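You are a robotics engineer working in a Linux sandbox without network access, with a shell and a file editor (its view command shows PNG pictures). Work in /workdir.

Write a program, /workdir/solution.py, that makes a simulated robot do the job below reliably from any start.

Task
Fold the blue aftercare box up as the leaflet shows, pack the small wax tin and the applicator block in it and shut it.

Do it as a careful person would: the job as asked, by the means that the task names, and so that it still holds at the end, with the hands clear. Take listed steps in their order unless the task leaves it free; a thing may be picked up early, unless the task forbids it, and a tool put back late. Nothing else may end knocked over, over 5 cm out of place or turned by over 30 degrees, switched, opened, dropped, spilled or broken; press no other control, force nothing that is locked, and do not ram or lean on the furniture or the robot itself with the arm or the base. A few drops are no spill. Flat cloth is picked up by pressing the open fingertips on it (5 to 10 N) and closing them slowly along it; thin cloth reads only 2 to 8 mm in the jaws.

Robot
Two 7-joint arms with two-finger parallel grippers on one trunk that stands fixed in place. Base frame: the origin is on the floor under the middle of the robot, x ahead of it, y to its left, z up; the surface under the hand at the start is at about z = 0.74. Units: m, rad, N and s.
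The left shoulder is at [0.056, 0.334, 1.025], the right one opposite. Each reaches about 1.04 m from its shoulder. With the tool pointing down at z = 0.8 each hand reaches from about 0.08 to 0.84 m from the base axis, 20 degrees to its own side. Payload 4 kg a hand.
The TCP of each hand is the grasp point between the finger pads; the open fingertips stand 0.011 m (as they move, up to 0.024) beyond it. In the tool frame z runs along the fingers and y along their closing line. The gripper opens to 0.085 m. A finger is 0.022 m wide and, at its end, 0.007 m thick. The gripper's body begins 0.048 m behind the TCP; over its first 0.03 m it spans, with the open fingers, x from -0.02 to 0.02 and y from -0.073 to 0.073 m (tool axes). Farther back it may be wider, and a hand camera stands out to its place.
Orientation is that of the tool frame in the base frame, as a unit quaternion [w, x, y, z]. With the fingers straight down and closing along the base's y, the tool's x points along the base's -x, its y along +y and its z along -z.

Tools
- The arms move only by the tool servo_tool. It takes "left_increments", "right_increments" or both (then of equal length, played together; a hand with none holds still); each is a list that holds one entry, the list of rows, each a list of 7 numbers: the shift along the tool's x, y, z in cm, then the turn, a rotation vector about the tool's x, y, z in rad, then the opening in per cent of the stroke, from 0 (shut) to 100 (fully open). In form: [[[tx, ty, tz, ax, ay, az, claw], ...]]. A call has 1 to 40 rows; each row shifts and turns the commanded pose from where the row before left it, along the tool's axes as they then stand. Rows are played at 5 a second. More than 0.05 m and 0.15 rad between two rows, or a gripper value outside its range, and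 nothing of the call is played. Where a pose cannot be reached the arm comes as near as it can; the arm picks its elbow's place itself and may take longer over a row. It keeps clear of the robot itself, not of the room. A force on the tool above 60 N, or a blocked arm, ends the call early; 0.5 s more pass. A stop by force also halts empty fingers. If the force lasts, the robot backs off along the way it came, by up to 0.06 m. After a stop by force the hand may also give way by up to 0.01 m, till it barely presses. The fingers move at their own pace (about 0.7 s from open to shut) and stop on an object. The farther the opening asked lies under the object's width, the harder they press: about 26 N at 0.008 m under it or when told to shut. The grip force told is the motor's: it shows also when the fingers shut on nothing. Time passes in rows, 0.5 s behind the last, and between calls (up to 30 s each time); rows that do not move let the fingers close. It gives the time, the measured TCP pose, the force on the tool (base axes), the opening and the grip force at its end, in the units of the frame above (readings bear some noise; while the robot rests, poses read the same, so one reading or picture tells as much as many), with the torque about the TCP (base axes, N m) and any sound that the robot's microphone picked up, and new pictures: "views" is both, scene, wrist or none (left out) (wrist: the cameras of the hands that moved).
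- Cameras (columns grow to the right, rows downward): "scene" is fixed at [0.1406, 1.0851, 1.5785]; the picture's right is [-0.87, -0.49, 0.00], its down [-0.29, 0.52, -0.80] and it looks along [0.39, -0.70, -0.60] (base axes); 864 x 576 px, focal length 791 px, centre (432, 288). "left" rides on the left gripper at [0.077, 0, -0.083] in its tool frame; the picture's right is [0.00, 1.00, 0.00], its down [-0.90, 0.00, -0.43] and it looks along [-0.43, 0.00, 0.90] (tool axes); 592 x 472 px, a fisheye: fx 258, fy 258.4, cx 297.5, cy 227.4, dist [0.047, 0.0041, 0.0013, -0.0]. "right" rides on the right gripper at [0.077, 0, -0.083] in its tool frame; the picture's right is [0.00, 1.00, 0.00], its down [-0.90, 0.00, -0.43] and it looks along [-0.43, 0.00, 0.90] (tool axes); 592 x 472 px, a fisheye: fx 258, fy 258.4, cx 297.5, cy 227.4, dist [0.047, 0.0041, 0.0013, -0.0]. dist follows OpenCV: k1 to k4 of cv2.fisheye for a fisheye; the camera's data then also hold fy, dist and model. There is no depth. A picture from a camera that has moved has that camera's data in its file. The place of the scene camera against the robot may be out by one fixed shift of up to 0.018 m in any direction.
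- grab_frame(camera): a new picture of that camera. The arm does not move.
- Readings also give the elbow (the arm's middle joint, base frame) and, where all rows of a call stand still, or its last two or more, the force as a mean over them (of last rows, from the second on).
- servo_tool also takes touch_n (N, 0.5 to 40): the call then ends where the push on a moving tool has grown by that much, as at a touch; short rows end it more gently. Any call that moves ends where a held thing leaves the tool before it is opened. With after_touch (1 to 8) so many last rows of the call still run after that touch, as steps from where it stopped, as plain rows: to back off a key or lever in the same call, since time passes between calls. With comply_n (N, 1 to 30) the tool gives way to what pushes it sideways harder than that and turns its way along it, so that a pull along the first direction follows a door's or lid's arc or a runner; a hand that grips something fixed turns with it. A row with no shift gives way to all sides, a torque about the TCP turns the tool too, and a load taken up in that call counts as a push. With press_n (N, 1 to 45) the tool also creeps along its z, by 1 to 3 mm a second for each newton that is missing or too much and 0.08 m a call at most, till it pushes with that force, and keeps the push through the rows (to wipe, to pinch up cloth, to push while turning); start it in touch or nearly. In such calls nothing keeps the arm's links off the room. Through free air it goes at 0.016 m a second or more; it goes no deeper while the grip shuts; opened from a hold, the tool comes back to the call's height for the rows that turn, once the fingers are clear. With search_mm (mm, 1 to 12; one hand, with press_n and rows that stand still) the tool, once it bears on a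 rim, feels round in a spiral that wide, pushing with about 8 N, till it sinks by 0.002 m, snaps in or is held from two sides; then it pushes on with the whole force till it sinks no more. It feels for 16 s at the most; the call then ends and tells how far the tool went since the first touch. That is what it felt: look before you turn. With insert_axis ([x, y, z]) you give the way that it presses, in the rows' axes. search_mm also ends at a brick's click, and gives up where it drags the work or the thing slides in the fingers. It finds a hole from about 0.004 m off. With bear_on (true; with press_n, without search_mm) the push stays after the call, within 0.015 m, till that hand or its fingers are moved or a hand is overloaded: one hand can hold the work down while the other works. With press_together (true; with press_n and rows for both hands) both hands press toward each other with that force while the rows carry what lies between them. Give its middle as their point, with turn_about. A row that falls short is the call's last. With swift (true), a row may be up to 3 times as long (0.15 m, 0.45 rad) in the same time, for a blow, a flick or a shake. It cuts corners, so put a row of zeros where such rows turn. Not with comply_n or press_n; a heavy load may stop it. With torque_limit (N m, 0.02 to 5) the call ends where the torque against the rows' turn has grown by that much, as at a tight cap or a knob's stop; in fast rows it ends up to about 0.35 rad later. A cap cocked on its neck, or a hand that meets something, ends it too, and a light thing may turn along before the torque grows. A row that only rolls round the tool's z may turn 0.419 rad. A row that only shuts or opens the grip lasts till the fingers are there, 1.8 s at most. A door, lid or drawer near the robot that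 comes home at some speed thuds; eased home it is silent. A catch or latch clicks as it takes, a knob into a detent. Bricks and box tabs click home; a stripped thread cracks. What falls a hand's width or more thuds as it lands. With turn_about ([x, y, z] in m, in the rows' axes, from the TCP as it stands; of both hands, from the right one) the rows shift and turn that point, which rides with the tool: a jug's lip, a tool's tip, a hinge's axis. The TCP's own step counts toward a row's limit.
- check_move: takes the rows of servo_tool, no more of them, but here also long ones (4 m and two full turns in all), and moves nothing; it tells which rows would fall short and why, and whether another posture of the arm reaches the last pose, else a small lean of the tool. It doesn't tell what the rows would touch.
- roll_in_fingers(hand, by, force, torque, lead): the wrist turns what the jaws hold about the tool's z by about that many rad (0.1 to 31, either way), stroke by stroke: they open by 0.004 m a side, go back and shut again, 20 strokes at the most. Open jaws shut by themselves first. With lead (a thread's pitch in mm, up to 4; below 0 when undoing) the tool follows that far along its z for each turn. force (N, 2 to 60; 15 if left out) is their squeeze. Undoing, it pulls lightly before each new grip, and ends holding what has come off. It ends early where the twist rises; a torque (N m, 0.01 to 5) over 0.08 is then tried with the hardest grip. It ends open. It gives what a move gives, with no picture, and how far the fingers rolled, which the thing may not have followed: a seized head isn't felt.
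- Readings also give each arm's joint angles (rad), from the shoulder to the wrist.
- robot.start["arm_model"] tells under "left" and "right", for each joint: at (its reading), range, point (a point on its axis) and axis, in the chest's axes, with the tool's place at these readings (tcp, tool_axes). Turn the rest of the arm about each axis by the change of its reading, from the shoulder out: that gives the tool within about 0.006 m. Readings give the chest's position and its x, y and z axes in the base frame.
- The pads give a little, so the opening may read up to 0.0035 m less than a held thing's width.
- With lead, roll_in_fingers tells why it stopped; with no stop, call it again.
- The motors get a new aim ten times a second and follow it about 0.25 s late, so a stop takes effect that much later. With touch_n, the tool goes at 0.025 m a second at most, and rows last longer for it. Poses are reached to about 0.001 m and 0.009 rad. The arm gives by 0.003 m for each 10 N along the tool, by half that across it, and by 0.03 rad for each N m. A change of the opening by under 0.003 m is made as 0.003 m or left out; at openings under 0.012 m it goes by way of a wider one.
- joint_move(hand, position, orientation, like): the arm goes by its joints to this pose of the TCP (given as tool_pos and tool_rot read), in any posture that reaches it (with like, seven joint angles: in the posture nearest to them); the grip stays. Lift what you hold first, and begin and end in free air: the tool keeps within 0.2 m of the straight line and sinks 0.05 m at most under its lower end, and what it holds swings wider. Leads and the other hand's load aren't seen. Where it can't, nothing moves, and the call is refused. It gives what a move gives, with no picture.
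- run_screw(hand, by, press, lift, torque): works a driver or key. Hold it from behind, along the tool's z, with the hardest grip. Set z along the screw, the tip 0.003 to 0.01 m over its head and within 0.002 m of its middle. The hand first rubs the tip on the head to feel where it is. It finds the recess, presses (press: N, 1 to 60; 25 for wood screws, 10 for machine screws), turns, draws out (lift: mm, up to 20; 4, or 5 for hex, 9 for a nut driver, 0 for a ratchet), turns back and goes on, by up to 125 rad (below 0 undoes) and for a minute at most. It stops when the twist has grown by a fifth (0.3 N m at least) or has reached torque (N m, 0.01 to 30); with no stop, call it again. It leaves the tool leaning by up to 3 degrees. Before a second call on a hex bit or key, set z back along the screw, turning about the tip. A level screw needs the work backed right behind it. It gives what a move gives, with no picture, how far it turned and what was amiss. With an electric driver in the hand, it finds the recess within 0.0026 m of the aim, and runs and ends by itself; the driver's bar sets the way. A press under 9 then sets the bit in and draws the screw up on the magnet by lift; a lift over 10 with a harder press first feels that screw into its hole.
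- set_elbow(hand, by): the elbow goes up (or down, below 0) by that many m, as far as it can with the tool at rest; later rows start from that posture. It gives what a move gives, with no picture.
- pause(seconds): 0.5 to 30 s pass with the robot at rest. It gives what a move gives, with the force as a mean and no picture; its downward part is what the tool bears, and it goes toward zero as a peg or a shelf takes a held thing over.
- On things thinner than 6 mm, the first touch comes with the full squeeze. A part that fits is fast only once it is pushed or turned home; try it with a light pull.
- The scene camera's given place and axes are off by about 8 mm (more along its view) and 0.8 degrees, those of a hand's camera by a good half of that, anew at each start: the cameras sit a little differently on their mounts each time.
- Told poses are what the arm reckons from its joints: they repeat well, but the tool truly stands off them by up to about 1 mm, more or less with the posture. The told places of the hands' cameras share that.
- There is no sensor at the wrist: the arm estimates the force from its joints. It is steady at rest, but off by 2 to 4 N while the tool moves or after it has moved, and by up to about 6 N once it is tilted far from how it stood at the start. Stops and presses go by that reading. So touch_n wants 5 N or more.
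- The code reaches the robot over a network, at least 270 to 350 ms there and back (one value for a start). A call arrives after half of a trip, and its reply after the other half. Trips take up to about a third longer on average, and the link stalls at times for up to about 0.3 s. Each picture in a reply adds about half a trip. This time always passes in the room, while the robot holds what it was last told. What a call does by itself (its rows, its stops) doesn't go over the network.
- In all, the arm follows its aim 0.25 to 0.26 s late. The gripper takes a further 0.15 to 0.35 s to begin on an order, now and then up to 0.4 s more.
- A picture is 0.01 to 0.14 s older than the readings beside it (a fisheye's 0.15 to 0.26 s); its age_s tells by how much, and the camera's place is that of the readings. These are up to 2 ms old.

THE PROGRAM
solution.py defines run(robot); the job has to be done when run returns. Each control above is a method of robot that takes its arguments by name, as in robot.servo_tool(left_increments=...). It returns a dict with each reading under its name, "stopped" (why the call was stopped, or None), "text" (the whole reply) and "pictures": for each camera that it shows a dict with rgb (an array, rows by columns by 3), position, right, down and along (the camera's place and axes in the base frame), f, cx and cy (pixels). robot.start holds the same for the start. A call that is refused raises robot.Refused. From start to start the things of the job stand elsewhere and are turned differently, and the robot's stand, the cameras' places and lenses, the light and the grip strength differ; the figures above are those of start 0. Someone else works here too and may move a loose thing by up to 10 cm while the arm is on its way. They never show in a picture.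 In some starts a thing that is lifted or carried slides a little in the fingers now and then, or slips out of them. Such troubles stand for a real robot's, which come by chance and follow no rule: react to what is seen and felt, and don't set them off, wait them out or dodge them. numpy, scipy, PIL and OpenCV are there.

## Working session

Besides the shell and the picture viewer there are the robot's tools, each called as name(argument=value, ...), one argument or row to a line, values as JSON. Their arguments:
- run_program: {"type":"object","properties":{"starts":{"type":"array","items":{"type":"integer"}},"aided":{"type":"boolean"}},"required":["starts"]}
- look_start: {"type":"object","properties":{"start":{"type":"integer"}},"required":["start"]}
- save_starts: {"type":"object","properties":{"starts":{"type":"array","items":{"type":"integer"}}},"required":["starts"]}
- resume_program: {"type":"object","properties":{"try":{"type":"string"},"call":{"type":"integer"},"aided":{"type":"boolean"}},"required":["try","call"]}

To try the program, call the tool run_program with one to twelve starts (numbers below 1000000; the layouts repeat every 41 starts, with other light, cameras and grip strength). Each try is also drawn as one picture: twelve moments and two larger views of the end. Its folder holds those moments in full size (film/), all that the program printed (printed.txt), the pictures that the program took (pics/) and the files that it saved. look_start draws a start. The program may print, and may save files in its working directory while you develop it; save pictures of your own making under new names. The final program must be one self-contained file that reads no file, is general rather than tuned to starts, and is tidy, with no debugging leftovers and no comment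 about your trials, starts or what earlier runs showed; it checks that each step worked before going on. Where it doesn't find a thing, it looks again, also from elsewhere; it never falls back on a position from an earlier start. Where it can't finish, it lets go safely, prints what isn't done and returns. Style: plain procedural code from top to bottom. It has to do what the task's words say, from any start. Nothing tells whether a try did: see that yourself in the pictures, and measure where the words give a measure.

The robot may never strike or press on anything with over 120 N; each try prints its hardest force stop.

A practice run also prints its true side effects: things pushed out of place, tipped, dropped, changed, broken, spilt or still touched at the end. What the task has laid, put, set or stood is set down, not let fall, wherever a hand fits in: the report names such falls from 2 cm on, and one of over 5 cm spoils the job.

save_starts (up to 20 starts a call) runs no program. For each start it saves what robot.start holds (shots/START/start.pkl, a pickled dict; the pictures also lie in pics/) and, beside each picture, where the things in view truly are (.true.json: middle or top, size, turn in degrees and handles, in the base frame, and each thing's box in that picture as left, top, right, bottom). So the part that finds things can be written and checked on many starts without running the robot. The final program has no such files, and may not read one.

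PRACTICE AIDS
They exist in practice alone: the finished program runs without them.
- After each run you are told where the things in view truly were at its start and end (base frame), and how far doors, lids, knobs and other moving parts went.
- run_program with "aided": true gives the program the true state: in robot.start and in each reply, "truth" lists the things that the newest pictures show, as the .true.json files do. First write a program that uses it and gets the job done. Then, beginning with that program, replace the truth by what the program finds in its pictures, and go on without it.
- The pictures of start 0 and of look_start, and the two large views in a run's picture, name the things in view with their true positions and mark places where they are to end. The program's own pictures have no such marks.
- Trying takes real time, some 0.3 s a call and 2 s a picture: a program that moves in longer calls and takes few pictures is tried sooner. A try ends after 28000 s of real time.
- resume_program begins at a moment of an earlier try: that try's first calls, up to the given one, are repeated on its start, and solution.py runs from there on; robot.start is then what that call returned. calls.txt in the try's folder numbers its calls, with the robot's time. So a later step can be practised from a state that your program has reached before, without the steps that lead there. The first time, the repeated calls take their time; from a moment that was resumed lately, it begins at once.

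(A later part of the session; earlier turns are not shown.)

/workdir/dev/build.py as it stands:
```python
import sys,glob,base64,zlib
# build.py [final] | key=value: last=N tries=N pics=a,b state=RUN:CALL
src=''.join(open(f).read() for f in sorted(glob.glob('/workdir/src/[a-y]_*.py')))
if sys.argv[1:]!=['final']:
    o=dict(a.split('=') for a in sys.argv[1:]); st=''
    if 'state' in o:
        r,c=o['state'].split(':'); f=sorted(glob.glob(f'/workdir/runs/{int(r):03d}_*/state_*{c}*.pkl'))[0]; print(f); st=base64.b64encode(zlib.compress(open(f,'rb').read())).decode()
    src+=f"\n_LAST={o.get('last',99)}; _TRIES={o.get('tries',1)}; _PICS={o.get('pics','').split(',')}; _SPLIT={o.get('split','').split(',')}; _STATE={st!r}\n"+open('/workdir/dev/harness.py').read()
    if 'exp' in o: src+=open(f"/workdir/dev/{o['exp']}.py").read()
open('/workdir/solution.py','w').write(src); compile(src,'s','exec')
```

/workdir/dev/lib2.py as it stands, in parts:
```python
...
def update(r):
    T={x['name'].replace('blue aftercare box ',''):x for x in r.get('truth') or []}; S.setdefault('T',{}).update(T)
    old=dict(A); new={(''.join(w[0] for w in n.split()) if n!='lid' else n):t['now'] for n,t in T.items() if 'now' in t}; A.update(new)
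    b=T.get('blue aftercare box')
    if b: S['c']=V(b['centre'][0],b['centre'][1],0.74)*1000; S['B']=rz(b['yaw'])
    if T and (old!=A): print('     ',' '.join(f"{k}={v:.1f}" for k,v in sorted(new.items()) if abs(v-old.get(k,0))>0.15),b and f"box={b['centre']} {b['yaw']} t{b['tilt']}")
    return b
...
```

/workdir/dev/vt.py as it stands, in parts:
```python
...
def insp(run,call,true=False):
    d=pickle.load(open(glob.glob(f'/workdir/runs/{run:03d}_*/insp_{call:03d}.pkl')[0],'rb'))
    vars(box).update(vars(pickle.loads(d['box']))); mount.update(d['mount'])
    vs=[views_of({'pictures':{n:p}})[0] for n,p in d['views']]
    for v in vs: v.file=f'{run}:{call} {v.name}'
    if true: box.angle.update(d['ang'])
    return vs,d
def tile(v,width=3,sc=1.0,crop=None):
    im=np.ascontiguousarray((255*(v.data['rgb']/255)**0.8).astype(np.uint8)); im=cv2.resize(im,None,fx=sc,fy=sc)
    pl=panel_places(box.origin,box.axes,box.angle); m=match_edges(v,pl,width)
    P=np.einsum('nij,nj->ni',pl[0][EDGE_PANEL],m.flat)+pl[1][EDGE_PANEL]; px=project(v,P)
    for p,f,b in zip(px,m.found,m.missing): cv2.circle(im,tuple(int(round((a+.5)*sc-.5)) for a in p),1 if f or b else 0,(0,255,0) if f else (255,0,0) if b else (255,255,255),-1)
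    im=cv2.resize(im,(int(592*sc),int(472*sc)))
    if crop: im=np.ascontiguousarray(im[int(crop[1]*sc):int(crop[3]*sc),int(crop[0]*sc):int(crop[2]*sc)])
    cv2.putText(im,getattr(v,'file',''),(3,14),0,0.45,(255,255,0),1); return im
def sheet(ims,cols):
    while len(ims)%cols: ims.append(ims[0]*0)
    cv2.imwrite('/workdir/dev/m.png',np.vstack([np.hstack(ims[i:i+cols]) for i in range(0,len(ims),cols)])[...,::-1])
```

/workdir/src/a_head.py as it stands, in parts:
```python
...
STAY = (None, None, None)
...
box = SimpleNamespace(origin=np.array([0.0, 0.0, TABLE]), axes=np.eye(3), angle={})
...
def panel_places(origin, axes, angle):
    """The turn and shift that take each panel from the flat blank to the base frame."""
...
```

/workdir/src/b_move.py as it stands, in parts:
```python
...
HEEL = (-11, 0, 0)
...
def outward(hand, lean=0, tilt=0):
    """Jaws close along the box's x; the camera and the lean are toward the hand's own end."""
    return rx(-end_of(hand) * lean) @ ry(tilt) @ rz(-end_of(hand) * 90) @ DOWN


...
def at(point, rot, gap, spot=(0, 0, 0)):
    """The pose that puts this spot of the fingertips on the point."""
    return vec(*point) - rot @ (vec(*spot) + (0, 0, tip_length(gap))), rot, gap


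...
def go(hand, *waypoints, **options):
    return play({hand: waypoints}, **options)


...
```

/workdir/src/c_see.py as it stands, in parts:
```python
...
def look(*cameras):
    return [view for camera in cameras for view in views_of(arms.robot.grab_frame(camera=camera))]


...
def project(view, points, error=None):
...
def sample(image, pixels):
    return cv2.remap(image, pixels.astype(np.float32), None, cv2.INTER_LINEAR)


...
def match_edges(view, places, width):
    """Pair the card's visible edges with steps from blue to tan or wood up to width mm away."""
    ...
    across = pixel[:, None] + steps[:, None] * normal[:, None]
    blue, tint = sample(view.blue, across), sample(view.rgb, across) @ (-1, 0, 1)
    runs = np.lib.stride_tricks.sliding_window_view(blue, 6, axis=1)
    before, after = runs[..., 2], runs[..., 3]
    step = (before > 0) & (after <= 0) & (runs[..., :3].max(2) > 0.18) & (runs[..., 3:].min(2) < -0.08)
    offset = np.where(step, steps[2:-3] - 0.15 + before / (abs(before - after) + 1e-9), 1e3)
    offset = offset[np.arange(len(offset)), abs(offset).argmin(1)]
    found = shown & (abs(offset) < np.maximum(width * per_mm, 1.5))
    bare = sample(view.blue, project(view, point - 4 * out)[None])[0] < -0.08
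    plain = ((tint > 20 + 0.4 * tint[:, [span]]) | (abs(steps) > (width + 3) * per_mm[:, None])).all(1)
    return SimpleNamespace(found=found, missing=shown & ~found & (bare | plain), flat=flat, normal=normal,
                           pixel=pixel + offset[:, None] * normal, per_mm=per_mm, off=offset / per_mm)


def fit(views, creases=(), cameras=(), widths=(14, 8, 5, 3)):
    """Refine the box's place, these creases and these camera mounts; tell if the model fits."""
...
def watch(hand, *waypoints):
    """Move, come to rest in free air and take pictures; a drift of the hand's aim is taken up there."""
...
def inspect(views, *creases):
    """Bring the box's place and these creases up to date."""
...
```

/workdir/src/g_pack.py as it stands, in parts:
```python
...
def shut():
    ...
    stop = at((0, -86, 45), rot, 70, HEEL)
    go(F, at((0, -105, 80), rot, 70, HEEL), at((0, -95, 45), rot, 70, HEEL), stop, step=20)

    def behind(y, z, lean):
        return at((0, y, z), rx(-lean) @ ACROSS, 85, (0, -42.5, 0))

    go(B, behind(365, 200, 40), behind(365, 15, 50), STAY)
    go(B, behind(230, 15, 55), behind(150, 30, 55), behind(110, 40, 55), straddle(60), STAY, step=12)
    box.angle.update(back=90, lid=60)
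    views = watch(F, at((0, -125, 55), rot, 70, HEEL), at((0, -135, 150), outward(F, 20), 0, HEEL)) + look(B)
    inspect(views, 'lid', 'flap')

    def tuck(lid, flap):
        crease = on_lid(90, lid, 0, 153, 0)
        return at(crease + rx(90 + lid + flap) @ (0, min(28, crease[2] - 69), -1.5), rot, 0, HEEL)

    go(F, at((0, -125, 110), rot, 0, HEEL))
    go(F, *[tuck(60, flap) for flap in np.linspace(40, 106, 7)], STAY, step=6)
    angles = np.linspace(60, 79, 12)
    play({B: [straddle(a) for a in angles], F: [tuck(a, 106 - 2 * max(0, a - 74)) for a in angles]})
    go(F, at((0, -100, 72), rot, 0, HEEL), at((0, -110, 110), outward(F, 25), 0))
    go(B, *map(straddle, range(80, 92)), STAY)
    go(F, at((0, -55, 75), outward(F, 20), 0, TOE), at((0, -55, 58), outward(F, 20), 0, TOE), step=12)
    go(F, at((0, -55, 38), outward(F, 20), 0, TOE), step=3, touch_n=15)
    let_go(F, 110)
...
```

```bash
cd /workdir && cat src/f_fold.py; cat dev/harness.py; cat dev/vt.py dev/t5.py
```

```text
# ---------------------------------------------------------------- folding the tray

WALLS = [('side', s) for s in SIDES]
WINGS = [('wing', s) for s in SIDES]


def overlook(hand):
    return watch(hand, above(hand, 100), at((0, end_of(hand) * 90, 140), outward(hand, 8), 0))


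def lift_edge(hand, rot, spot, edge, inward, length, angle, push=14):
    """Press a finger's pad against a cut edge that lies on the table and swing the panel up."""
    def pad(inset, height):
        return at((*(edge + inset * inward), height), rot, 40, spot)

    go(hand, pad(-9, 65), pad(-9, 10), STAY, pad(-9, 3), pad(-9, -3), STAY, STAY, step=25)
    level = np.clip(yielded(hand)[2] - 3, -1.5, 1.5) + 1.7
    go(hand, pad(-9, level + 1), pad(-4, level), STAY, step=3)
    level -= np.clip(yielded(hand)[2], -1, 1)
    dig = (box.axes @ (*inward, 0))[0] * push / 8  # pushing away from the robot drives the tip down
    holding = aimed(arms.holder)
    play({hand: [pad(-2, level), pad(0.5, level), pad(push, level + dig), STAY],
          arms.holder: [STAY, STAY, STAY, (holding - (push - 8) * vec(*inward, 0), None, None)]}, step=3)
    give = np.clip(-yielded(hand)[:2] @ inward + 1.5, 3, push + 5)
    arc = []
    for a in (1, 2, 3, 4, *np.linspace(6, angle, 15)):
        radius = length - give * (1 - max(0, a - 30) / 80)
        arc.append(pad(push - give + length - radius * cos(a) + min(3, a / 10),
                       level + dig + min(a / 3, 4) - max(0, a - 20) / 10 + radius * sin(a)))
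    play({hand: [*arc, STAY], arms.holder: [STAY] * 15 + [(holding, None, None)]}, step=12)


def lift_side(s):
    rot, spot = outward(B, 18, 6 * s), (11, 20 * s, 0)
    go(B, at((s * 135, 45, 90), rot, 40, spot))
    lift_edge(B, rot, spot, vec(s * 127.5, 15), vec(-s, 0), 51, 78)
    go(B, at((s * 137, 15, 52), rot, 40, spot), step=12)


def bend_side(s):
    """Card springs back by about half, so a crease that is to stand upright is bent nearly double."""
    rot, spot = outward(B, 20, 12 * s), (11, -7 * s, 0)

    def push(a):
        return at((s * (76.5 + 37 * cos(a) + 1.5 * sin(a)), 50, 1.5 + 37 * sin(a) - 1.5 * cos(a)), rot, 0, spot)

    go(B, at((s * 135, 50, 75), rot, 0, spot), STAY, at((s * 135, 50, 8), rot, 0, spot), step=25)
    go(B, *map(push, np.linspace(15, 163 + 3 * s, 17)), *dwell(11), *map(push, range(150, 64, -12)), step=12)


def fold_sides():
    hold_floor(F, -5, 35, 28)
    for _ in range(8):
        inspect(overlook(B), *WALLS)
        low = [s for s in SIDES if box.angle['side', s] < 80]
        if not low:
            return let_go(F, 40)
        (lift_side if box.angle['side', low[0]] < 20 else bend_side)(low[0])
    raise Trouble('a side does not stand')


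def fold_ear(hand, s):
    e, side = end_of(hand), box.angle['side', s]

    def push(a, height=14):
        normal = vec(s * cos(a), e * sin(a))
        point = vec(s * (76.5 + 13 * cos(side)), e * 78.2) + 45 * vec(-s * sin(a), e * cos(a))
        point += normal * (1.5 + abs(normal) @ (8, 11))
        return at((*point, height), outward(hand, 14, -s * np.clip((a - 95) / 3, 0, 20)), 0)

    first = box.angle['ear', s, e] - 25 - 0.8 * max(0, 85 - side)
    go(hand, above(hand, 100), push(first, 75), push(first), step=25)
    go(hand, *map(push, np.linspace(first, 163, 18)), *dwell(7), *map(push, np.linspace(150, 62, 8)),
       push(62, 75), step=14)
    box.angle['ear', s, e] = 88


def fold_ears(hand):
    holder = F if hand == B else B
    ears = [('ear', s, end_of(hand)) for s in SIDES]
    go(hand, above(hand, 100), at((0, end_of(hand) * 90, 140), outward(hand, 8), 0))
    hold_floor(holder, end_of(holder) * 38, 30, 22)
    for _ in range(3):
        inspect(overlook(hand), *WALLS, *ears)
        loose = [ear for ear in ears if box.angle[ear] < 78]
        if not loose:
            return
        for ear in loose:
            fold_ear(hand, ear[1])
    raise Trouble('an ear does not stay folded in')


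def fold_back_ears():
    fold_ears(B)
    let_go(F, 90)


def fold_front_ears():
    fold_ears(F)


def raise_front():
    """Stand the end panel up, take it, and swing the front wall up with it."""
    if arms.holder != B:
        overlook(F)
        hold_floor(B, 38, 30, 22)
        inspect(overlook(F), 'front', 'inner')
    if box.angle.get('front', 0) > 25:
        return
    rot, spot = rx(6) @ ACROSS, (0, 20, 0)

    def carry(a, gap=0):
        return at((0, -81.5 - 54.4 * cos(a), 29 + 53 * sin(a)), rot, gap)

    go(F, at((0, -196, 110), outward(F, 8), 40), at((0, -196, 80), rot, 40, spot))
    lift_edge(F, rot, spot, vec(0, -188), vec(0, 1), 51, 84)
    go(F, at((0, -139, 29), rot, 40, spot), at((0, -139, 29), rot, 20, (0, 10, 0)), carry(0), *jaws(0), step=8)
    if opening(F) < 1.5:
        raise Trouble('the end panel did not come up')
    go(F, *map(carry, range(5, 91, 5)), *dwell(4))
    if opening(F) < 1.5:
        raise Trouble('the end panel slipped out of the fingers')
    go(F, *map(carry, (80, 70, 60)), *jaws(30), at((0, -109, 115), rot, 30), step=15)
    box.angle.update(front=50, inner=40)


def lock_front():
    """Roll the end panel over the ears and press its tabs into the floor."""
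    if arms.holder != B:
        overlook(F)
        hold_floor(B, 38, 30, 22)
        inspect(overlook(F), 'front', 'top', 'inner')
    x, rot, spot = 25, rx(12) @ ACROSS, (0, -25.5, 0)
    roll = [at((x, -81.5 + 31 * sin(a) - 5 * cos(a), 54 + 36 * cos(a)), rot, 45, spot) for a in range(0, 91, 10)]
    pinch = [at((x, y, z), rx(12 * gap / 45) @ ACROSS, gap, (0, -gap / 2, 0))
             for y, z, gap in ((-53, 44, 42), (-55, 34, 33), (-60, 25, 26), (-65, 16, 20), (-71, 11, 14))
             for _ in range(3)]
    go(F, above(F, 130), at((x, -172, 120), rot, 45, spot), at((x, -172, 52), rot, 45, spot),
       at((x, -145, 55), rot, 45, spot), step=20)
    go(F, at((x, -125, 66), rot, 45, spot), *roll, *pinch, step=7)
    if opening(F) > 18:
        raise Trouble('the end panel did not roll over')
    let_go(B, 90)
    press = ry(-35) @ DOWN
    go(B, at((-60, 170, 150), outward(B), 0), at((-150, 110, 160), DOWN, 0), at((-130, -77, 120), press, 0),
       at((-52, -77, 62), press, 0, TOE))
    arms.clicks = 0
    for push in (42, 48, 54):
        go(F, at((x, -78.4, 11), ACROSS, 9), *jaws(0), STAY, step=3)
        bear(B, push)
        for gap in (14, 0, 14):
            if arms.clicks < 2:
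                go(F, *jaws(gap))
        let_go(B, 0)
        if arms.clicks >= 2:
            break
        go(B, at((-52, -77, 62), press, 0, TOE))
    go(F, *jaws(30), above(F, 110), step=15)
    go(B, at((-130, -77, 120), press, 0), at((-150, 110, 160), DOWN, 0), at((-70, 150, 150), ACROSS, 40))
    if arms.clicks < 2:
        raise Trouble('the tabs did not click home')
    box.angle.update({'front': 90, 'top': 92, 'inner': 88, **dict.fromkeys(WALLS, 90),
                      ('ear', -1, -1): 90, ('ear', 1, -1): 90})


# ---------------------------------------------------------------- folding the lid

RESTING = (33, 17)  # about where the back wall and the lid stay by themselves once raised


def lid_grip(back, lid, gap=0, along=138):
    """B on the middle of the lid's end, its fingers along the lid."""
    return at(on_lid(back, lid, 0, along, 0), rx(back + lid - 90) @ ACROSS, gap)


def swing_lid(start, end):
    return [lid_grip(*angles) for angles in np.linspace(start, end, 12)]


def hold_tray(*creases):
    """F holds the tray down and B looks at the lid."""
    if arms.holder != F:
        go(B, above(B, 250), at((-70, 190, 230), ACROSS, 85))
        hold_floor(F, -35, 25, 15)
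    inspect(watch(B, above(B, 250), at((-70, 190, 230), ACROSS, 85)), *creases)


def raise_back():
    hold_tray('back', 'lid')
    if box.angle['back'] + box.angle['lid'] < 6:
        rot, spot = rx(-6) @ ACROSS, (0, -20, 0)
        lift_edge(B, rot, spot, vec(0, 327.5), vec(0, -1), 195, 45, push=9)
        go(B, *[at(on_lid(0, a, 0, along, 0), rot, 40, spot) for a, along in ((35, 194), (28, 220))], step=12)
    rot = rx(-45) @ ACROSS

    def under(lid, along, gap):
        return at(on_lid(0, lid, 0, along, -2), rot, gap, (0, -gap / 2, 0))

    go(B, under(25, 235, 85), under(3.5, 215, 85), under(3.5, 183, 85), under(15, 182, 85), under(25, 175, 60),
       under(35, 160, 40), under(45, 138, 30), under(45, 138, 15), lid_grip(0, 45), *jaws(0), step=15)
    if opening(B) < 1.5:
        raise Trouble('the lid did not come into the fingers')
    go(B, *swing_lid((0, 45), (88, 2)), *dwell(1), *swing_lid((88, 2), RESTING))
    if opening(B) < 1.5:
        raise Trouble('the lid slipped out of the fingers')
    go(B, *jaws(60), lid_grip(*RESTING, 60, 230))
    box.angle['back'], box.angle['lid'] = RESTING


def break_wing(s):
    """B takes a wing from its end and rolls it about its crease."""
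    def roll(a, gap=0, along=108):
        point = on_lid(*RESTING, s * (72 + 26 * cos(a)), along, 26 * sin(a))
        return at(point, rx(sum(RESTING) - 90) @ rz(-s * a) @ ACROSS, gap)

    go(B, roll(0, 70, 235), roll(0, 70), *jaws(0), STAY)
    if opening(B) < 1.5:
        raise Trouble('a wing did not come into the fingers')
    go(B, *map(roll, range(7, 113, 7)), STAY, *map(roll, range(104, 55, -8)), *jaws(20), roll(56, 20, 235))
    box.angle['wing', s] = 56


def bend_wing(s, back, lid):
    """F presses a wing over against the lid that B holds."""
    def touch(x, off, tilt=8):
        return at(on_lid(back, lid, s * x, 112, off), rx(back + lid) @ ry(s * tilt) @ outward(F, -12), 0,
                  (-11, 7 * s, 0))

    def push(a):
        radius = 28 + max(0, a - 130) / 8
        return touch(72 + radius * cos(a) + 1.5 * sin(a), radius * sin(a) - 1.5 * cos(a))

    go(F, touch(110, 65, 4), touch(110, 18))
    go(F, *map(push, np.linspace(40, 174, 18)), *dwell(8), *map(push, range(160, 69, -15)), touch(92, 70, 0),
       step=12)
    box.angle['wing', s] = 90


def fold_wings():
    hold_tray('back', 'lid', *WINGS)
    for s in SIDES:
        if box.angle['wing', s] < 40:
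            break_wing(s)
    upright = (73, 17)
    go(B, lid_grip(*RESTING, 70, 235), lid_grip(*RESTING, 70), *jaws(0), STAY)
    if opening(B) < 1.5:
        raise Trouble('the lid did not come into the fingers')
    go(B, *swing_lid(RESTING, upright), STAY)
    let_go(F, 95)
    go(F, at((0, -60, 130), outward(F, 40), 0), at((0, -10, 160), outward(F, 78), 0))
    for s in SIDES:
        if box.angle['wing', s] < 85:
            bend_wing(s, *upright)
    go(F, at((0, -40, 140), outward(F, 60), 0))
    go(B, *swing_lid(upright, RESTING), *jaws(50), lid_grip(*RESTING, 50, 235))
    box.angle['back'], box.angle['lid'] = RESTING
    hold_tray('back', 'lid', *WINGS)
    if min(box.angle[wing] for wing in WINGS) < 85:
        raise Trouble('a wing does not stay folded')


def fold_flap():
    """Fold the flap only a little past square: its spring is what will keep the lid shut."""
    if arms.holder != F:
        hold_tray('back', 'lid', 'flap')

    def grip(back, lid, flap, gap=0, out=13):
        point = on_lid(back, lid, 0, 153, 0) + rx(back + lid + flap) @ (0, out, 0)
        return at(point, rx(back + lid + flap - 90) @ ACROSS, gap)

    start, folded, raised, rest = (*RESTING, box.angle.get('flap', 0)), (12, 18, 100), (55, 18, 58), (*RESTING, 58)
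    go(B, grip(*start, 70, 80), grip(*start, 70), *jaws(0), STAY)
    if opening(B) < 1.5:
        raise Trouble('the flap did not come into the fingers')
    go(B, *[grip(*a) for a in np.linspace(start, folded, 15)], STAY, STAY,
       *[grip(*a) for a in np.linspace(folded, raised, 8)], *[grip(*a) for a in np.linspace(raised, rest, 5)],
       *jaws(30), grip(*rest, 30, 70))
    box.angle['flap'] = 55
    hold_tray('back', 'lid', 'flap')
    let_go(F, 100)
    if box.angle['flap'] < 35:
        raise Trouble('the flap does not stay folded')



# ======== dev harness (not part of the final program)
import pickle as _pk, base64 as _b64, sys as _sys, json as _json
np.set_printoptions(precision=1,suppress=True,linewidth=200)
_D=SimpleNamespace(calls=0,T={},log=open('dev.log','w'),t=0,insp=[])
_N={'front wall':'front','wall top':'top','inner wall':'inner','back wall':'back','lid':'lid','lid flap':'flap'}
for _s,_w in((-1,'left'),(1,'right')):
    _N[_w+' side']=('side',_s); _N[_w+' lid wing']=('wing',_s); _N[_w+' front ear']=('ear',_s,-1); _N[_w+' back ear']=('ear',_s,1)
def _p(*a): print(*a,file=_D.log,flush=True)
def _nm(k): return k if isinstance(k,str) else k[0][0]+''.join('-+'[x>0] for x in k[1:])
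def _ang():
    m=int(mirror()[1,1]); return {(k if isinstance(k,str) else (k[0],k[1]*m,*k[2:])):_D.T[n]['now'] for n,k in _N.items() if n in _D.T}
def _tb():
    b=_D.T.get('blue aftercare box')
    return '' if not b else f"box{to_box(np.array(b['centre'])*1000)} {wrap(b['yaw']+90-heading(box.axes[:,1])):.1f}d t{b['tilt']}"
class _Rob:
    def __init__(s,r): s.r=r; s.start=r.start; s.Refused=r.Refused; s.old={}
    def __getattr__(s,n):
        def f(**k):
            fr=_sys._getframe(1); names=[]
            while fr and fr.f_code.co_name not in('run','g'):
                if fr.f_code.co_name not in('play','go','watch','look','<listcomp>'): names.append(f'{fr.f_code.co_name}')
                fr=fr.f_back
            if n=='servo_tool' and 'views' not in k and set(names[:1])&set(_PICS): k['views']='wrist'
            r=getattr(s.r,n)(**k); _D.calls+=1
            new={t['name'].replace('blue aftercare box ',''):t for t in r.get('truth') or []}
            if r['pictures']: _D.T={**{n:t for n,t in _D.T.items() if 'now' not in t},**new}
            o=f"{_D.calls} {r.get('time_s',0):.0f}s {'<'.join(names[:2])}"
            if n=='servo_tool':
                arms.reading=r
                for h in(F,B):
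                    if h+'_increments' in k and h!=arms.holder: o+=f" {'F' if h==F else 'B'}{to_box(measured(h)[0])} e{yielded(h)} f{force(h).round()} o{opening(h):.1f}/{r[h+'_finger_force']:.0f}"
                if arms.holder: o+=f" hold{to_box(measured(arms.holder)[0])[:2]}{force(arms.holder).round()}"
                o+=' '+(r['stopped'] or '')[:90]+' '.join(l[:170] for l in r['text'].split('\n') if not l.startswith(('time_s','left_','right_','chest','left joints','right joints','stopped in','stops so')))
            _p(o.replace('. ',' ').replace('.]',']').replace('  ',' '))
            if new and r['pictures']:
                a=_ang(); _p('     T',' '.join(f'{_nm(k)}={v:.1f}' for k,v in a.items() if abs(v-s.old.get(k,0))>0.45),_tb()); s.old.update(a)
            return r
        return f
_inspect=inspect
def inspect(views,*cr):
    _D.insp.append(dict(call=_D.calls,views=[(v.name,v.data) for v in views],box=_pk.dumps(box),mount=dict(mount),cr=cr,T=dict(_D.T),ang=_ang())); _pk.dump(_D.insp[-1],open(f'insp_{_D.calls:03d}.pkl','wb'))
    try: _inspect(views,*cr)
    finally: a=_ang(); _p('   SEE',_tb(),' '.join(f'{_nm(k)} {box.angle.get(k,0):.0f}/{a.get(k,-99):.0f}' for k in cr))
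_find=find_thing
def find_thing(views,name,*a):
    r=_find(views,name,*a); t=_D.T.get({'tin':'small wax tin','block':'applicator block'}[name])
    _p('   SEE',name,r and r[0],r and t and (r[0]-np.array(t['centre'][:2])*1000,round(wrap(r[1]-t['yaw'],180)),t['centre'][2],t['tilt'])); return r
def _wrap(i,f):
    def g():
        _pk.dump((box,mount,room,arms.aim,arms.holder,F,B,_D.calls,i),open(f'state_{_D.calls:03d}_{f.__name__}.pkl','wb'))
        _p(f'== {f.__name__} at call {_D.calls}',box.origin[:2],f'{heading(box.axes[:,0]):.1f}',*([mount['left'],mount['right']] if i==1 else []))
        try: f()
        except Trouble as e: _p('== TROUBLE',e); raise
    return g
_run=run
def run(robot):
    global STEPS,F,B,TRIES
    first=0; TRIES=_TRIES
    steps=[(n,_wrap(i,f)) for i,(n,f) in enumerate(STEPS)]
    if _STATE:
        import zlib
        b,m,r,aim,holder,F,B,_D.calls,first=_pk.loads(zlib.decompress(_b64.b64decode(_STATE)))
        vars(box).update(vars(b)); mount.update(m); vars(room).update(vars(r))
        def restore(): arms.aim=aim; arms.holder=holder
        STEPS=[('restore',restore)]+([('experiment',experiment)] if 'experiment' in globals() else steps[first:_LAST])
    else: STEPS=steps[:_LAST]
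    _run(_Rob(robot))

def peek(*c): look(*(c or (B,)))
def mark(name='mark',i=0): _pk.dump((box,mount,room,arms.aim,arms.holder,F,B,_D.calls,i),open(f'state_{_D.calls:03d}_{name}.pkl','wb'))

_go=go
def go(hand,*w,**k):
    if _sys._getframe(1).f_code.co_name in _SPLIT:
        for i in range(1,len(w)-1):
            if w[i] is STAY and w[i-1] is STAY and w[i+1] is not STAY:
                _go(hand,*w[:i+1],**{**k,'views':'wrist'}); return _go(hand,*w[i+1:],**k)
    return _go(hand,*w,**k)
import sys,glob,json,time,pickle
import numpy as np,cv2
from PIL import Image
np.set_printoptions(precision=1,suppress=True,linewidth=200)
exec(''.join(open(f).read() for f in sorted(glob.glob('/workdir/src/[a-y]_*.py'))))
def ld(pat):
    out=[]
    r,p=pat.split(':')
    for f in sorted(glob.glob(f'/workdir/runs/{int(r):03d}_*/pics/{p}*.png')):
        d=json.load(open(f[:-3]+'json')); d['rgb']=np.array(Image.open(f).convert('RGB'))
        v=views_of({'pictures':{f[:-4].split('_')[-1]:d}})[0]; v.file=f.split('/')[-1]; out.append(v)
    return out
def draw(views,cols=3,width=3,sc=1.0):
    ims=[]
    for v in views:
        im=np.ascontiguousarray((255*(v.data['rgb']/255)**0.8).astype(np.uint8)); im=cv2.resize(im,None,fx=sc,fy=sc)
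        pl=panel_places(box.origin,box.axes,box.angle); m=match_edges(v,pl,width)
        P=np.einsum('nij,nj->ni',pl[0][EDGE_PANEL],m.flat)+pl[1][EDGE_PANEL]; px=project(v,P)
        for p,f,b in zip(px,m.found,m.missing): cv2.circle(im,tuple(int(round((a+.5)*sc-.5)) for a in p),1 if f or b else 0,(0,255,0) if f else (255,0,0) if b else (255,255,255),-1)
        cv2.putText(im,getattr(v,'file',''),(3,14),0,0.45,(255,255,0),1)
        ims.append(cv2.resize(im,(int(592*sc),int(472*sc))))
    while len(ims)%cols: ims.append(ims[0]*0)
    cv2.imwrite('/workdir/dev/m.png',np.vstack([np.hstack(ims[i:i+cols]) for i in range(0,len(ims),cols)])[...,::-1])
def insp(run,call,true=False):
    d=pickle.load(open(glob.glob(f'/workdir/runs/{run:03d}_*/insp_{call:03d}.pkl')[0],'rb'))
    vars(box).update(vars(pickle.loads(d['box']))); mount.update(d['mount'])
    vs=[views_of({'pictures':{n:p}})[0] for n,p in d['views']]
    for v in vs: v.file=f'{run}:{call} {v.name}'
    if true: box.angle.update(d['ang'])
    return vs,d
def tile(v,width=3,sc=1.0,crop=None):
    im=np.ascontiguousarray((255*(v.data['rgb']/255)**0.8).astype(np.uint8)); im=cv2.resize(im,None,fx=sc,fy=sc)
    pl=panel_places(box.origin,box.axes,box.angle); m=match_edges(v,pl,width)
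    P=np.einsum('nij,nj->ni',pl[0][EDGE_PANEL],m.flat)+pl[1][EDGE_PANEL]; px=project(v,P)
    for p,f,b in zip(px,m.found,m.missing): cv2.circle(im,tuple(int(round((a+.5)*sc-.5)) for a in p),1 if f or b else 0,(0,255,0) if f else (255,0,0) if b else (255,255,255),-1)
    im=cv2.resize(im,(int(592*sc),int(472*sc)))
    if crop: im=np.ascontiguousarray(im[int(crop[1]*sc):int(crop[3]*sc),int(crop[0]*sc):int(crop[2]*sc)])
    cv2.putText(im,getattr(v,'file',''),(3,14),0,0.45,(255,255,0),1); return im
def sheet(ims,cols):
    while len(ims)%cols: ims.append(ims[0]*0)
    cv2.imwrite('/workdir/dev/m.png',np.vstack([np.hstack(ims[i:i+cols]) for i in range(0,len(ims),cols)])[...,::-1])
exec(open('/workdir/dev/vt.py').read())
def nm(k): return k if isinstance(k,str) else k[0][0]+''.join('-+'[x>0] for x in k[1:])
for a in sys.argv[1:]:
    r,_,c=a.partition(':')
    for f in sorted(glob.glob(f'/workdir/runs/{int(r):03d}_*/insp_*.pkl')):
        call=int(f[-7:-4])
        if c and call<int(c): continue
        vs,d=insp(int(r),call); cr=d['cr']
        t=time.time()
        try: inspect(vs,*cr); ok=''
        except Trouble: ok='BAD'
        pl=panel_places(box.origin,box.axes,box.angle); ms=[match_edges(v,pl,3) for v in vs]
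        print(r,call,ok,f'{time.time()-t:.1f}s',[(int(m.found.sum()),int(m.missing.sum())) for m in ms],to_box(np.array(d['T']['blue aftercare box']['centre'])*1000)[:2],' '.join(f"{nm(k)} {box.angle[k]:.0f}/{d['ang'].get(k,-99):.0f}" for k in cr))
```

```bash
cd /workdir && ls runs/066*/ | head -40; cat > dev/t6.py <<'E'
exec(open('/workdir/dev/vt.py').read())
f=sorted(glob.glob('/workdir/runs/066_*/insp_*.pkl'))[-1]
vs,d=insp(66,int(f[-7:-4]),True)
fit(vs)
sheet([tile(v,sc=1.4) for v in vs],2)
E
python3 dev/t6.py
```

```text
calls.txt
dev.log
film
film.png
insp_169.pkl
insp_174.pkl
pics
printed.txt
solution.py
state_151_pack_block.pkl
state_168_shut.pkl
```

View /workdir/dev/m.png

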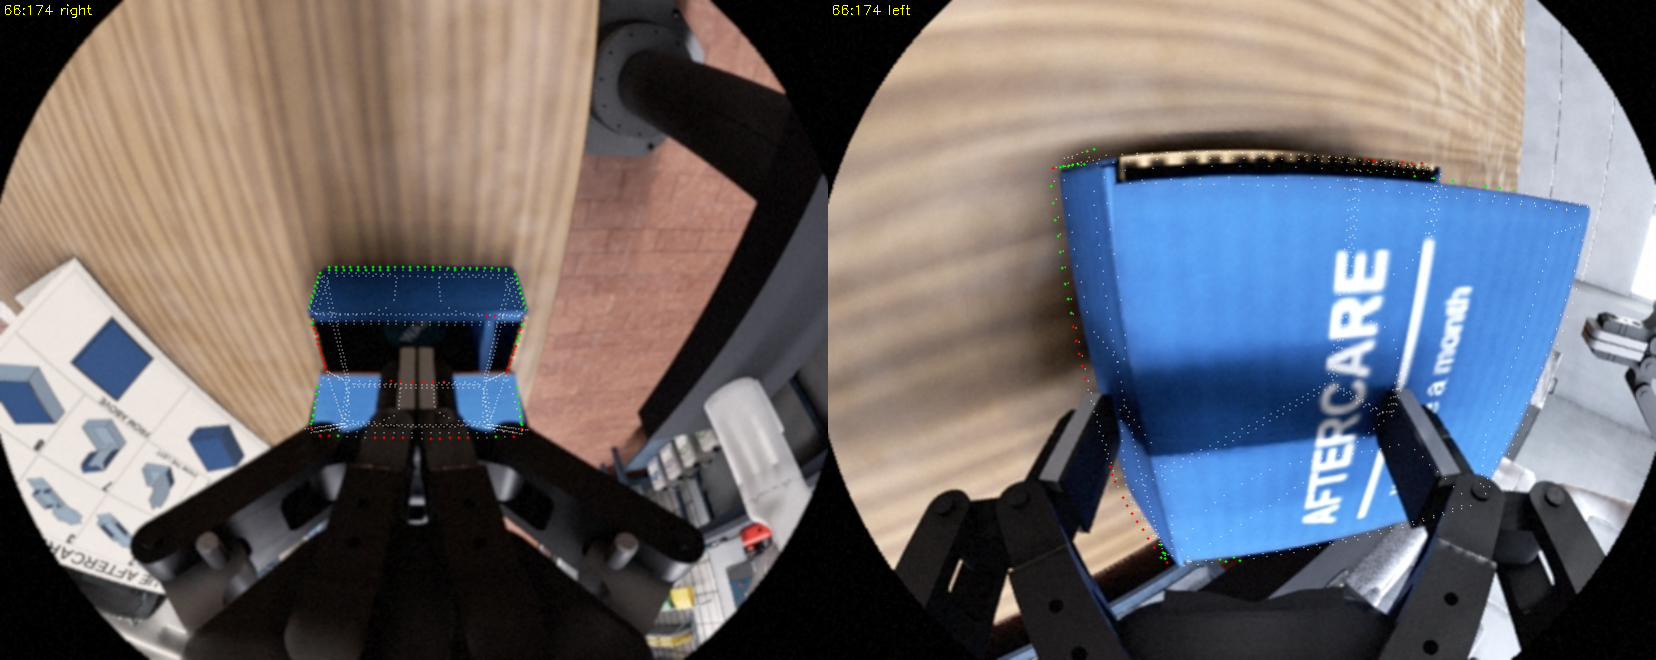

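```bash
cd /workdir && python3 - <<'E'
p='src/c_see.py'; s=open(p).read()
s=s.replace("bare = sample(view.blue, project(view, point - 4 * out)[None])[0] < -0.08","bare = sample(view.rgb, project(view, point - 4 * out)[None])[0] @ (1, 0, -1.15) > 20")
open(p,'w').write(s)
p='src/g_pack.py'; s=open(p).read()
s=s.replace("""    box.angle.update(back=90, lid=60)
    views = watch(F, at((0, -125, 55), rot, 70, HEEL), at((0, -135, 150), outward(F, 20), 0, HEEL)) + look(B)
    inspect(views, 'lid', 'flap')
""","")
s=s.replace("go(F, at((0, -125, 110), rot, 0, HEEL))","go(F, at((0, -125, 55), rot, 70, HEEL), at((0, -125, 110), rot, 0, HEEL), STAY, STAY)")
open(p,'w').write(s)
E
python3 dev/t5.py 55 58 60 66 2>&1 | cut -c1-170; python3 dev/build.py state=66:shut pics=shut
```

```text
55 3 BAD 0.2s [(58, 129)] [ 6.2 -3. ] 
58 22  2.3s [(72, 9), (143, 0)] [ 0.3 -0.9] s- -0/0 s+ 0/0
58 29  2.3s [(67, 5), (147, 0)] [ 0.1 -0.5] s- 3/3 s+ 0/0
58 36  2.3s [(45, 11), (141, 0)] [-0.2 -0.6] s- 38/37 s+ -0/0
58 40  2.3s [(50, 10), (117, 4)] [-0.2 -0.9] s- 83/82 s+ -0/0
58 47  2.3s [(40, 0), (116, 4)] [ 0.4 -0.3] s- 83/82 s+ 36/36
58 51  2.4s [(8, 0), (95, 7)] [-1.3 -0.5] s- 82/82 s+ 79/77
58 57  3.2s [(35, 4), (151, 13)] [-0.8 -0.6] e-+ -35/-35 e++ -11/-11
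58 64  3.2s [(37, 5), (118, 17)] [-1.  -1.4] e-+ -35/-35 e++ 91/85
58 70  3.2s [(103, 1), (52, 23)] [-0.2 -1.2] e-- -34/-35 e+- -17/-11
58 77 BAD 3.2s [(66, 32), (26, 44)] [ 1.8 -1.1] e-- -27/-35 e+- -21/-7
66 169  2.1s [(125, 8), (217, 2)] [ 0.1 -0.2] back 25/-99 lid 15/15
66 174  2.3s [(110, 11), (57, 1)] [0.1 0.8] lid 62/60 flap 46/51
/workdir/runs/066_start3/state_168_shut.pkl
```

resume_program(
  try="066_start3",
  call=168,
  aided=true,
)

```text
start 3: the program ran to its end; ended at 699 s after 20 calls; force stops 0; side effects: none; picture: runs/067_start3/film.png
truly, at the start (base frame, m): blue aftercare box middle [0.661, 0.158, 0.741], turned 5.0 degrees; small wax tin middle [0.602, -0.151, 0.749], turned 171.0 degrees; blue aftercare box inside top [0.661, 0.16, 0.743], turned 5.0 degrees; applicator block middle [0.805, -0.206, 0.749], turned -46.0 degrees; blue aftercare box left back ear middle [0.549, 0.255, 0.741], turned to 0.0 degrees (shut 90.0, open 0.0); blue aftercare box left side middle [0.559, 0.149, 0.741], turned to -0.0 degrees (shut 90.0, open 0.0); blue aftercare box left lid wing middle [0.55, 0.361, 0.741], turned to 0.0 degrees (shut 90.0, open 0.0); blue aftercare box back wall middle [0.651, 0.265, 0.741], turned to -0.0 degrees (shut 90.0, open 0.0); blue aftercare box left front ear middle [0.569, 0.042, 0.741], turned to -0.0 degrees (shut 90.0, open 0.0); blue aftercare box lid middle [0.642, 0.366, 0.741], turned to 0.0 degrees (shut 90.0, open 0.0); blue aftercare box front wall middle [0.67, 0.051, 0.741], turned to -0.0 degrees (shut 90.0, open 0.0); blue aftercare box inner wall middle [0.676, -0.006, 0.741], turned to 0.0 degrees (shut 90.0, open 0.0); blue aftercare box right back ear middle [0.753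, 0.273, 0.741], turned to 0.0 degrees (shut 90.0, open 0.0); blue aftercare box wall top middle [0.673, 0.022, 0.741], turned to -0.0 degrees (shut 90.0, open 0.0); blue aftercare box right side middle [0.762, 0.167, 0.741], turned to -0.0 degrees (shut 90.0, open 0.0); blue aftercare box lid flap middle [0.633, 0.463, 0.741], turned to 0.0 degrees (shut 90.0, open 0.0)
truly, at the end (base frame, m): blue aftercare box inside top [0.548, 0.134, 0.743], turned -5.0 degrees; blue aftercare box wall top middle [0.541, 0.054, 0.793], turned to 84.0 degrees (shut 90.0, open 0.0); blue aftercare box front wall middle [0.541, 0.051, 0.767], turned to 89.5 degrees (shut 90.0, open 0.0); blue aftercare box inner wall middle [0.541, 0.058, 0.768], turned to 95.1 degrees (shut 90.0, open 0.0); blue aftercare box lid middle [0.548, 0.139, 0.789], turned to 94.8 degrees (shut 90.0, open 0.0); blue aftercare box left lid wing middle [0.479, 0.143, 0.77], turned to 99.2 degrees (shut 90.0, open 0.0); blue aftercare box right lid wing middle [0.618, 0.131, 0.769], turned to 96.0 degrees (shut 90.0, open 0.0); blue aftercare box left side middle [0.471, 0.139, 0.767], turned to 89.7 degrees (shut 90.0, open 0.0); blue aftercare box right side middle [0.624, 0.126, 0.767], turned to 89.7 degrees (shut 90.0, open 0.0); blue aftercare box back wall middle [0.555, 0.215, 0.767], turned to 87.7 degrees (shut 90.0, open 0.0); blue aftercare box left back ear middle [0.507, 0.214, 0.767], turned to 89.6 degrees (shut 90.0, open 0.0)
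truly, parts that move: blue aftercare box left back ear turns from 90 (shut) to 0 (open) degrees: 0 at the start, 0 to 92.3 on the way, 89.6 at the end; blue aftercare box left side turns from 90 (shut) to 0 (open) degrees: -0 at the start, -0 to 89.7 on the way, 89.7 at the end; blue aftercare box left lid wing turns from 90 (shut) to 0 (open) degrees: 0 at the start, 0 to 99.7 on the way, 99.2 at the end; blue aftercare box back wall turns from 90 (shut) to 0 (open) degrees: -0 at the start, -0 to 90.6 on the way, 87.7 at the end; blue aftercare box left front ear turns from 90 (shut) to 0 (open) degrees: -0 at the start, -0 to 89.6 on the way, 89.6 at the end; blue aftercare box lid turns from 90 (shut) to 0 (open) degrees: 0 at the start, 0 to 94.8 on the way, 94.8 at the end; blue aftercare box front wall turns from 90 (shut) to 0 (open) degrees: -0 at the start, -0 to 89.5 on the way, 89.5 at the end; blue aftercare box inner wall turns from 90 (shut) to 0 (open) degrees: 0 at the start, 0 to 95.1 on the way, 95.1 at the end
Trying to shut the lid: the box does not look as it should
Not done: shut the lid
```

```bash
cd /workdir && dev/l 67; cat > dev/t6.py <<'E'
exec(open('/workdir/dev/vt.py').read())
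ims=[]
for a in sys.argv[1:]:
    r,_,c=a.partition(':')
    c=c or sorted(glob.glob(f'/workdir/runs/{int(r):03d}_*/insp_*.pkl'))[-1][-7:-4]
    vs,d=insp(int(r),int(c),True)
    print(fit(vs))
    ims+=[tile(v,sc=1.2) for v in vs]
sheet(ims,2)
E
python3 dev/t6.py 67
```

```text
/workdir/runs/067_start3
== shut at call 168 [550.4 135.5] -4.9
169 645s look_at_box<shut F[0.6 -112.6 164.9] e[0.6 0 0.2] f[0 1 1] o70.0/0 B[-68.7 149.2 238.3] e[1.3 -0.8 -2.7] f[-1 -1 2] o85.3/0 
 T front=89.5 top=84.2 inner=95.0 lid=15.3 flap=51.0 s-=89.0 w-=99.7 e--=89.6 e-+=92.3 s+=89.0 w+=96.4 e+-=89.6 box[-1.4 -0.7 1. ] -1.1d t0
 SEE box[0.4 -0.2 1. ] -0.9d t0 back 26/-99 lid 14/15
170 649s shut F[1 -104.2 48 ] e[1 0 -0.8] f[-1 1 0] o70.0/0 
 T e++=92.0 box[0.4 -0.2 1. ] -0.9d t0
171 654s shut B[0.1 345.5 52.1] e[0.1 -0.6 -2.5] f[1 -1 3] o85.3/0 
 T back=25.7 box[0.4 -0.2 1. ] -0.9d t0
172 660s shut B[1.3 56.4 73.1] e[1.3 -1 -1.4] f[0 1 2] o85.3/0 
 T back=90.6 lid=59.3 box[0.5 -1.2 1. ] 0.1d t0
173 662s shut F[0.4 -149.3 120 ] e[0.4 -0.1 -0.5] f[-1 2 0] o0.0/30 
 T box[0.6 -2.2 1. ] 0.1d t0
174 666s shut F[0.9 -83.7 112.3] e[0.9 -0.4 -0.4] f[1 -1 2] o0.0/31 
 T back=86.7 lid=65.5 flap=96.5 box[0.2 1.8 2. ] 0.1d t0
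175 670s shut F[0.6 -94.9 79.2] e[0.6 0.4 -0.4] f[0 1 1] o0.0/30 B[1.7 47.1 64.7] e[1.7 -1.2 -0.1] f[1 0 4] o85.3/1 
 T back=87.6 lid=81.3 flap=93.6 box[-0.6 -0.3 1. ] 0.1d t0
176 672s shut F[0.6 -120.5 130 ] e[0.6 -0.3 -1.7] f[0 1 1] o0.0/30 
 T back=86.8 lid=83.0 flap=92.3 e++=90.3 box[-0.5 -1.3 1. ] 0.1d t0
177 675s shut B[1.3 42.5 56.4] e[1.3 -1.5 -0.7] f[0 2 5] o85.3/0 
 T back=88.1 lid=93.0 flap=86.8 box[-0.3 -3.3 1. ] 0.1d t0
178 678s shut F[0.1 -52 83.6] e[0.1 0.9 -0.7] f[-1 0 1] o0.0/30 
 T lid=93.9 flap=85.9 e++=89.7 box[-0.3 -3.3 1. ] 0.1d t0
179 681s shut F[0.5 -52.1 74.6] e[0.5 0.8 10.3] f[-1 0 3] o0.0/32 TOUCH 7
 T lid=94.8 flap=85.0 box[-0.3 -3.3 1. ] 0.1d t0
180 682s let_go<shut F[0.2 -52.3 110.1] e[-0.3 -0.2 0.1] f[0 0 0] o0.0/30 
181 686s shut B[1.8 62.4 104.3] e[1.8 -1.6 -2.8] f[-1 -2 4] o85.3/0 
 T box[-0.3 -3.3 1. ] 0.1d t0
182 689s look_at_box<shut F[-0.7 -112.5 164.4] e[-0.7 0.1 -0.3] f[-1 1 1] o70.4/0 B[-69.4 148.1 239.2] e[0.6 -1.9 -1.8] f[0 -1 2] o85.3/0 
 T box[-0.3 -3.3 1. ] 0.1d t0
 SEE box[-0.3 -3.3 1. ] 0.1d t0 lid 57/95
== TROUBLE the box does not look as it should
183 692s let_go<clear_hands B[-68.7 146.2 246.8] e[0.7 -1.8 -2.4] f[-1 -1 3] o85.3/0 
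184 694s clear_hands B[-67.9 146.4 306.8] e[1.5 -1.7 -2.4] f[0 -2 2] o85.3/0 
185 694s clear_hands B[-68 146.3 306.6] e[1.4 -1.8 -2.6] f[0 -2 2] o85.3/0 
186 696s let_go<clear_hands F[-0.4 -112.5 174.6] e[0.2 0 0.1] f[-1 0 0] o70.4/0 
187 698s clear_hands F[-0.4 -122.7 233.6] e[0.2 0.3 0 ] f[-1 1 0] o70.4/0 
188 698s clear_hands F[-0.6 -122.6 233.2] e[0 0.4 -0.4] f[-1 1 0] o70.4/0 
True
```

View /workdir/dev/m.png

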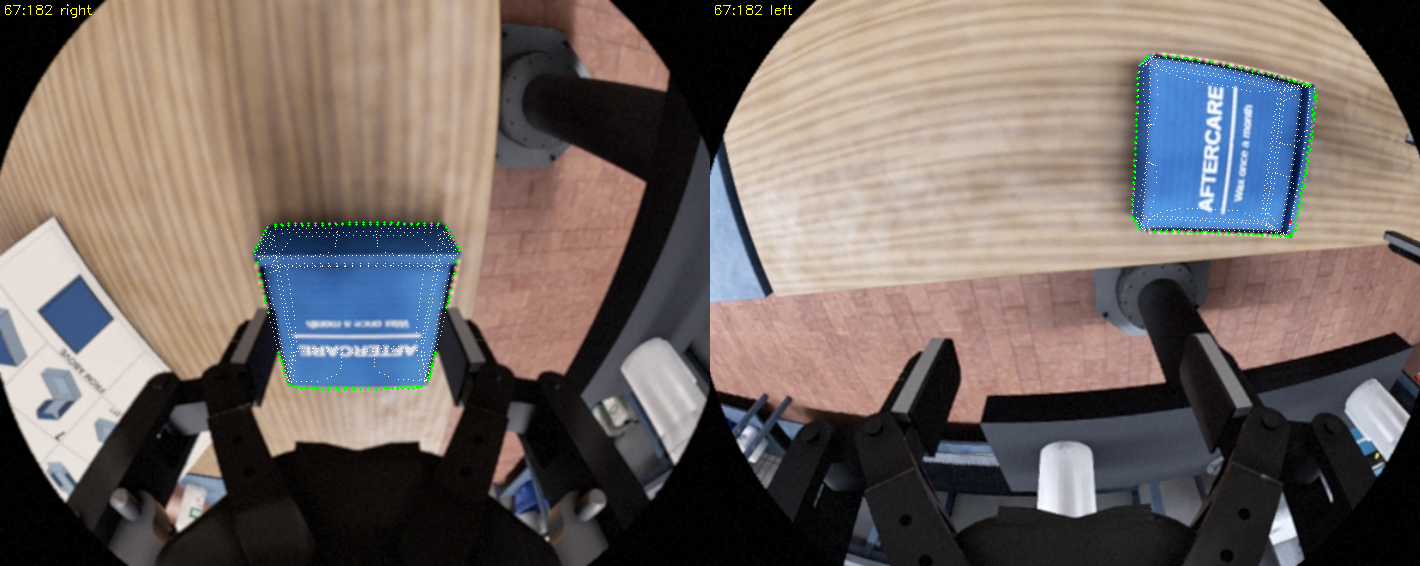

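```bash
cd /workdir && cat > dev/t7.py <<'E'
exec(open('/workdir/dev/vt.py').read())
vs,d=insp(67,182); print(box.angle); print(fit(vs))
for a in range(48,100,3):
    pl=panel_places(box.origin,box.axes,{**box.angle,'lid':a}); ms=[match_edges(v,pl,4) for v in vs]
    print(a,[(int(m.found.sum()),int(m.missing.sum())) for m in ms])
box.angle['back']=90;print(fit(vs))
for a in range(48,100,3):
    pl=panel_places(box.origin,box.axes,{**box.angle,'lid':a}); ms=[match_edges(v,pl,4) for v in vs]
    print(a,[(int(m.found.sum()),int(m.missing.sum())) for m in ms])
E
python3 dev/t7.py
```

```text
{('side', -1): 90, ('side', 1): 90, ('ear', -1, 1): np.float64(97.76305912746659), ('ear', 1, 1): np.float64(93.96456846285474), ('ear', -1, -1): 90, ('ear', 1, -1): 90, 'front': 90, 'inner': 88, 'top': 92, 'back': np.float64(25.839741289438802), 'lid': 92, ('wing', -1): np.float64(99.70711230710758), ('wing', 1): np.float64(96.467991141444), 'flap': 88}
False
48 [(91, 26), (111, 91)]
51 [(91, 28), (111, 73)]
54 [(91, 29), (87, 38)]
57 [(91, 30), (81, 31)]
60 [(91, 30), (77, 66)]
63 [(91, 29), (71, 28)]
66 [(91, 28), (67, 66)]
69 [(91, 28), (63, 79)]
72 [(91, 28), (59, 82)]
75 [(91, 29), (55, 82)]
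78 [(91, 29), (51, 84)]
81 [(91, 28), (49, 97)]
84 [(91, 27), (47, 97)]
87 [(91, 29), (45, 92)]
90 [(91, 31), (43, 89)]
93 [(93, 35), (43, 90)]
96 [(93, 41), (44, 98)]
99 [(93, 44), (42, 102)]
True
48 [(85, 20), (51, 91)]
51 [(85, 16), (54, 89)]
54 [(85, 16), (54, 89)]
57 [(99, 9), (55, 72)]
60 [(87, 9), (55, 71)]
63 [(119, 30), (57, 67)]
66 [(127, 34), (61, 64)]
69 [(130, 29), (61, 59)]
72 [(131, 24), (64, 70)]
75 [(136, 17), (67, 56)]
78 [(158, 11), (77, 36)]
81 [(154, 15), (89, 19)]
84 [(161, 13), (143, 0)]
87 [(168, 6), (192, 0)]
90 [(153, 6), (147, 0)]
93 [(153, 6), (147, 0)]
96 [(153, 6), (147, 0)]
99 [(153, 6), (147, 0)]
```

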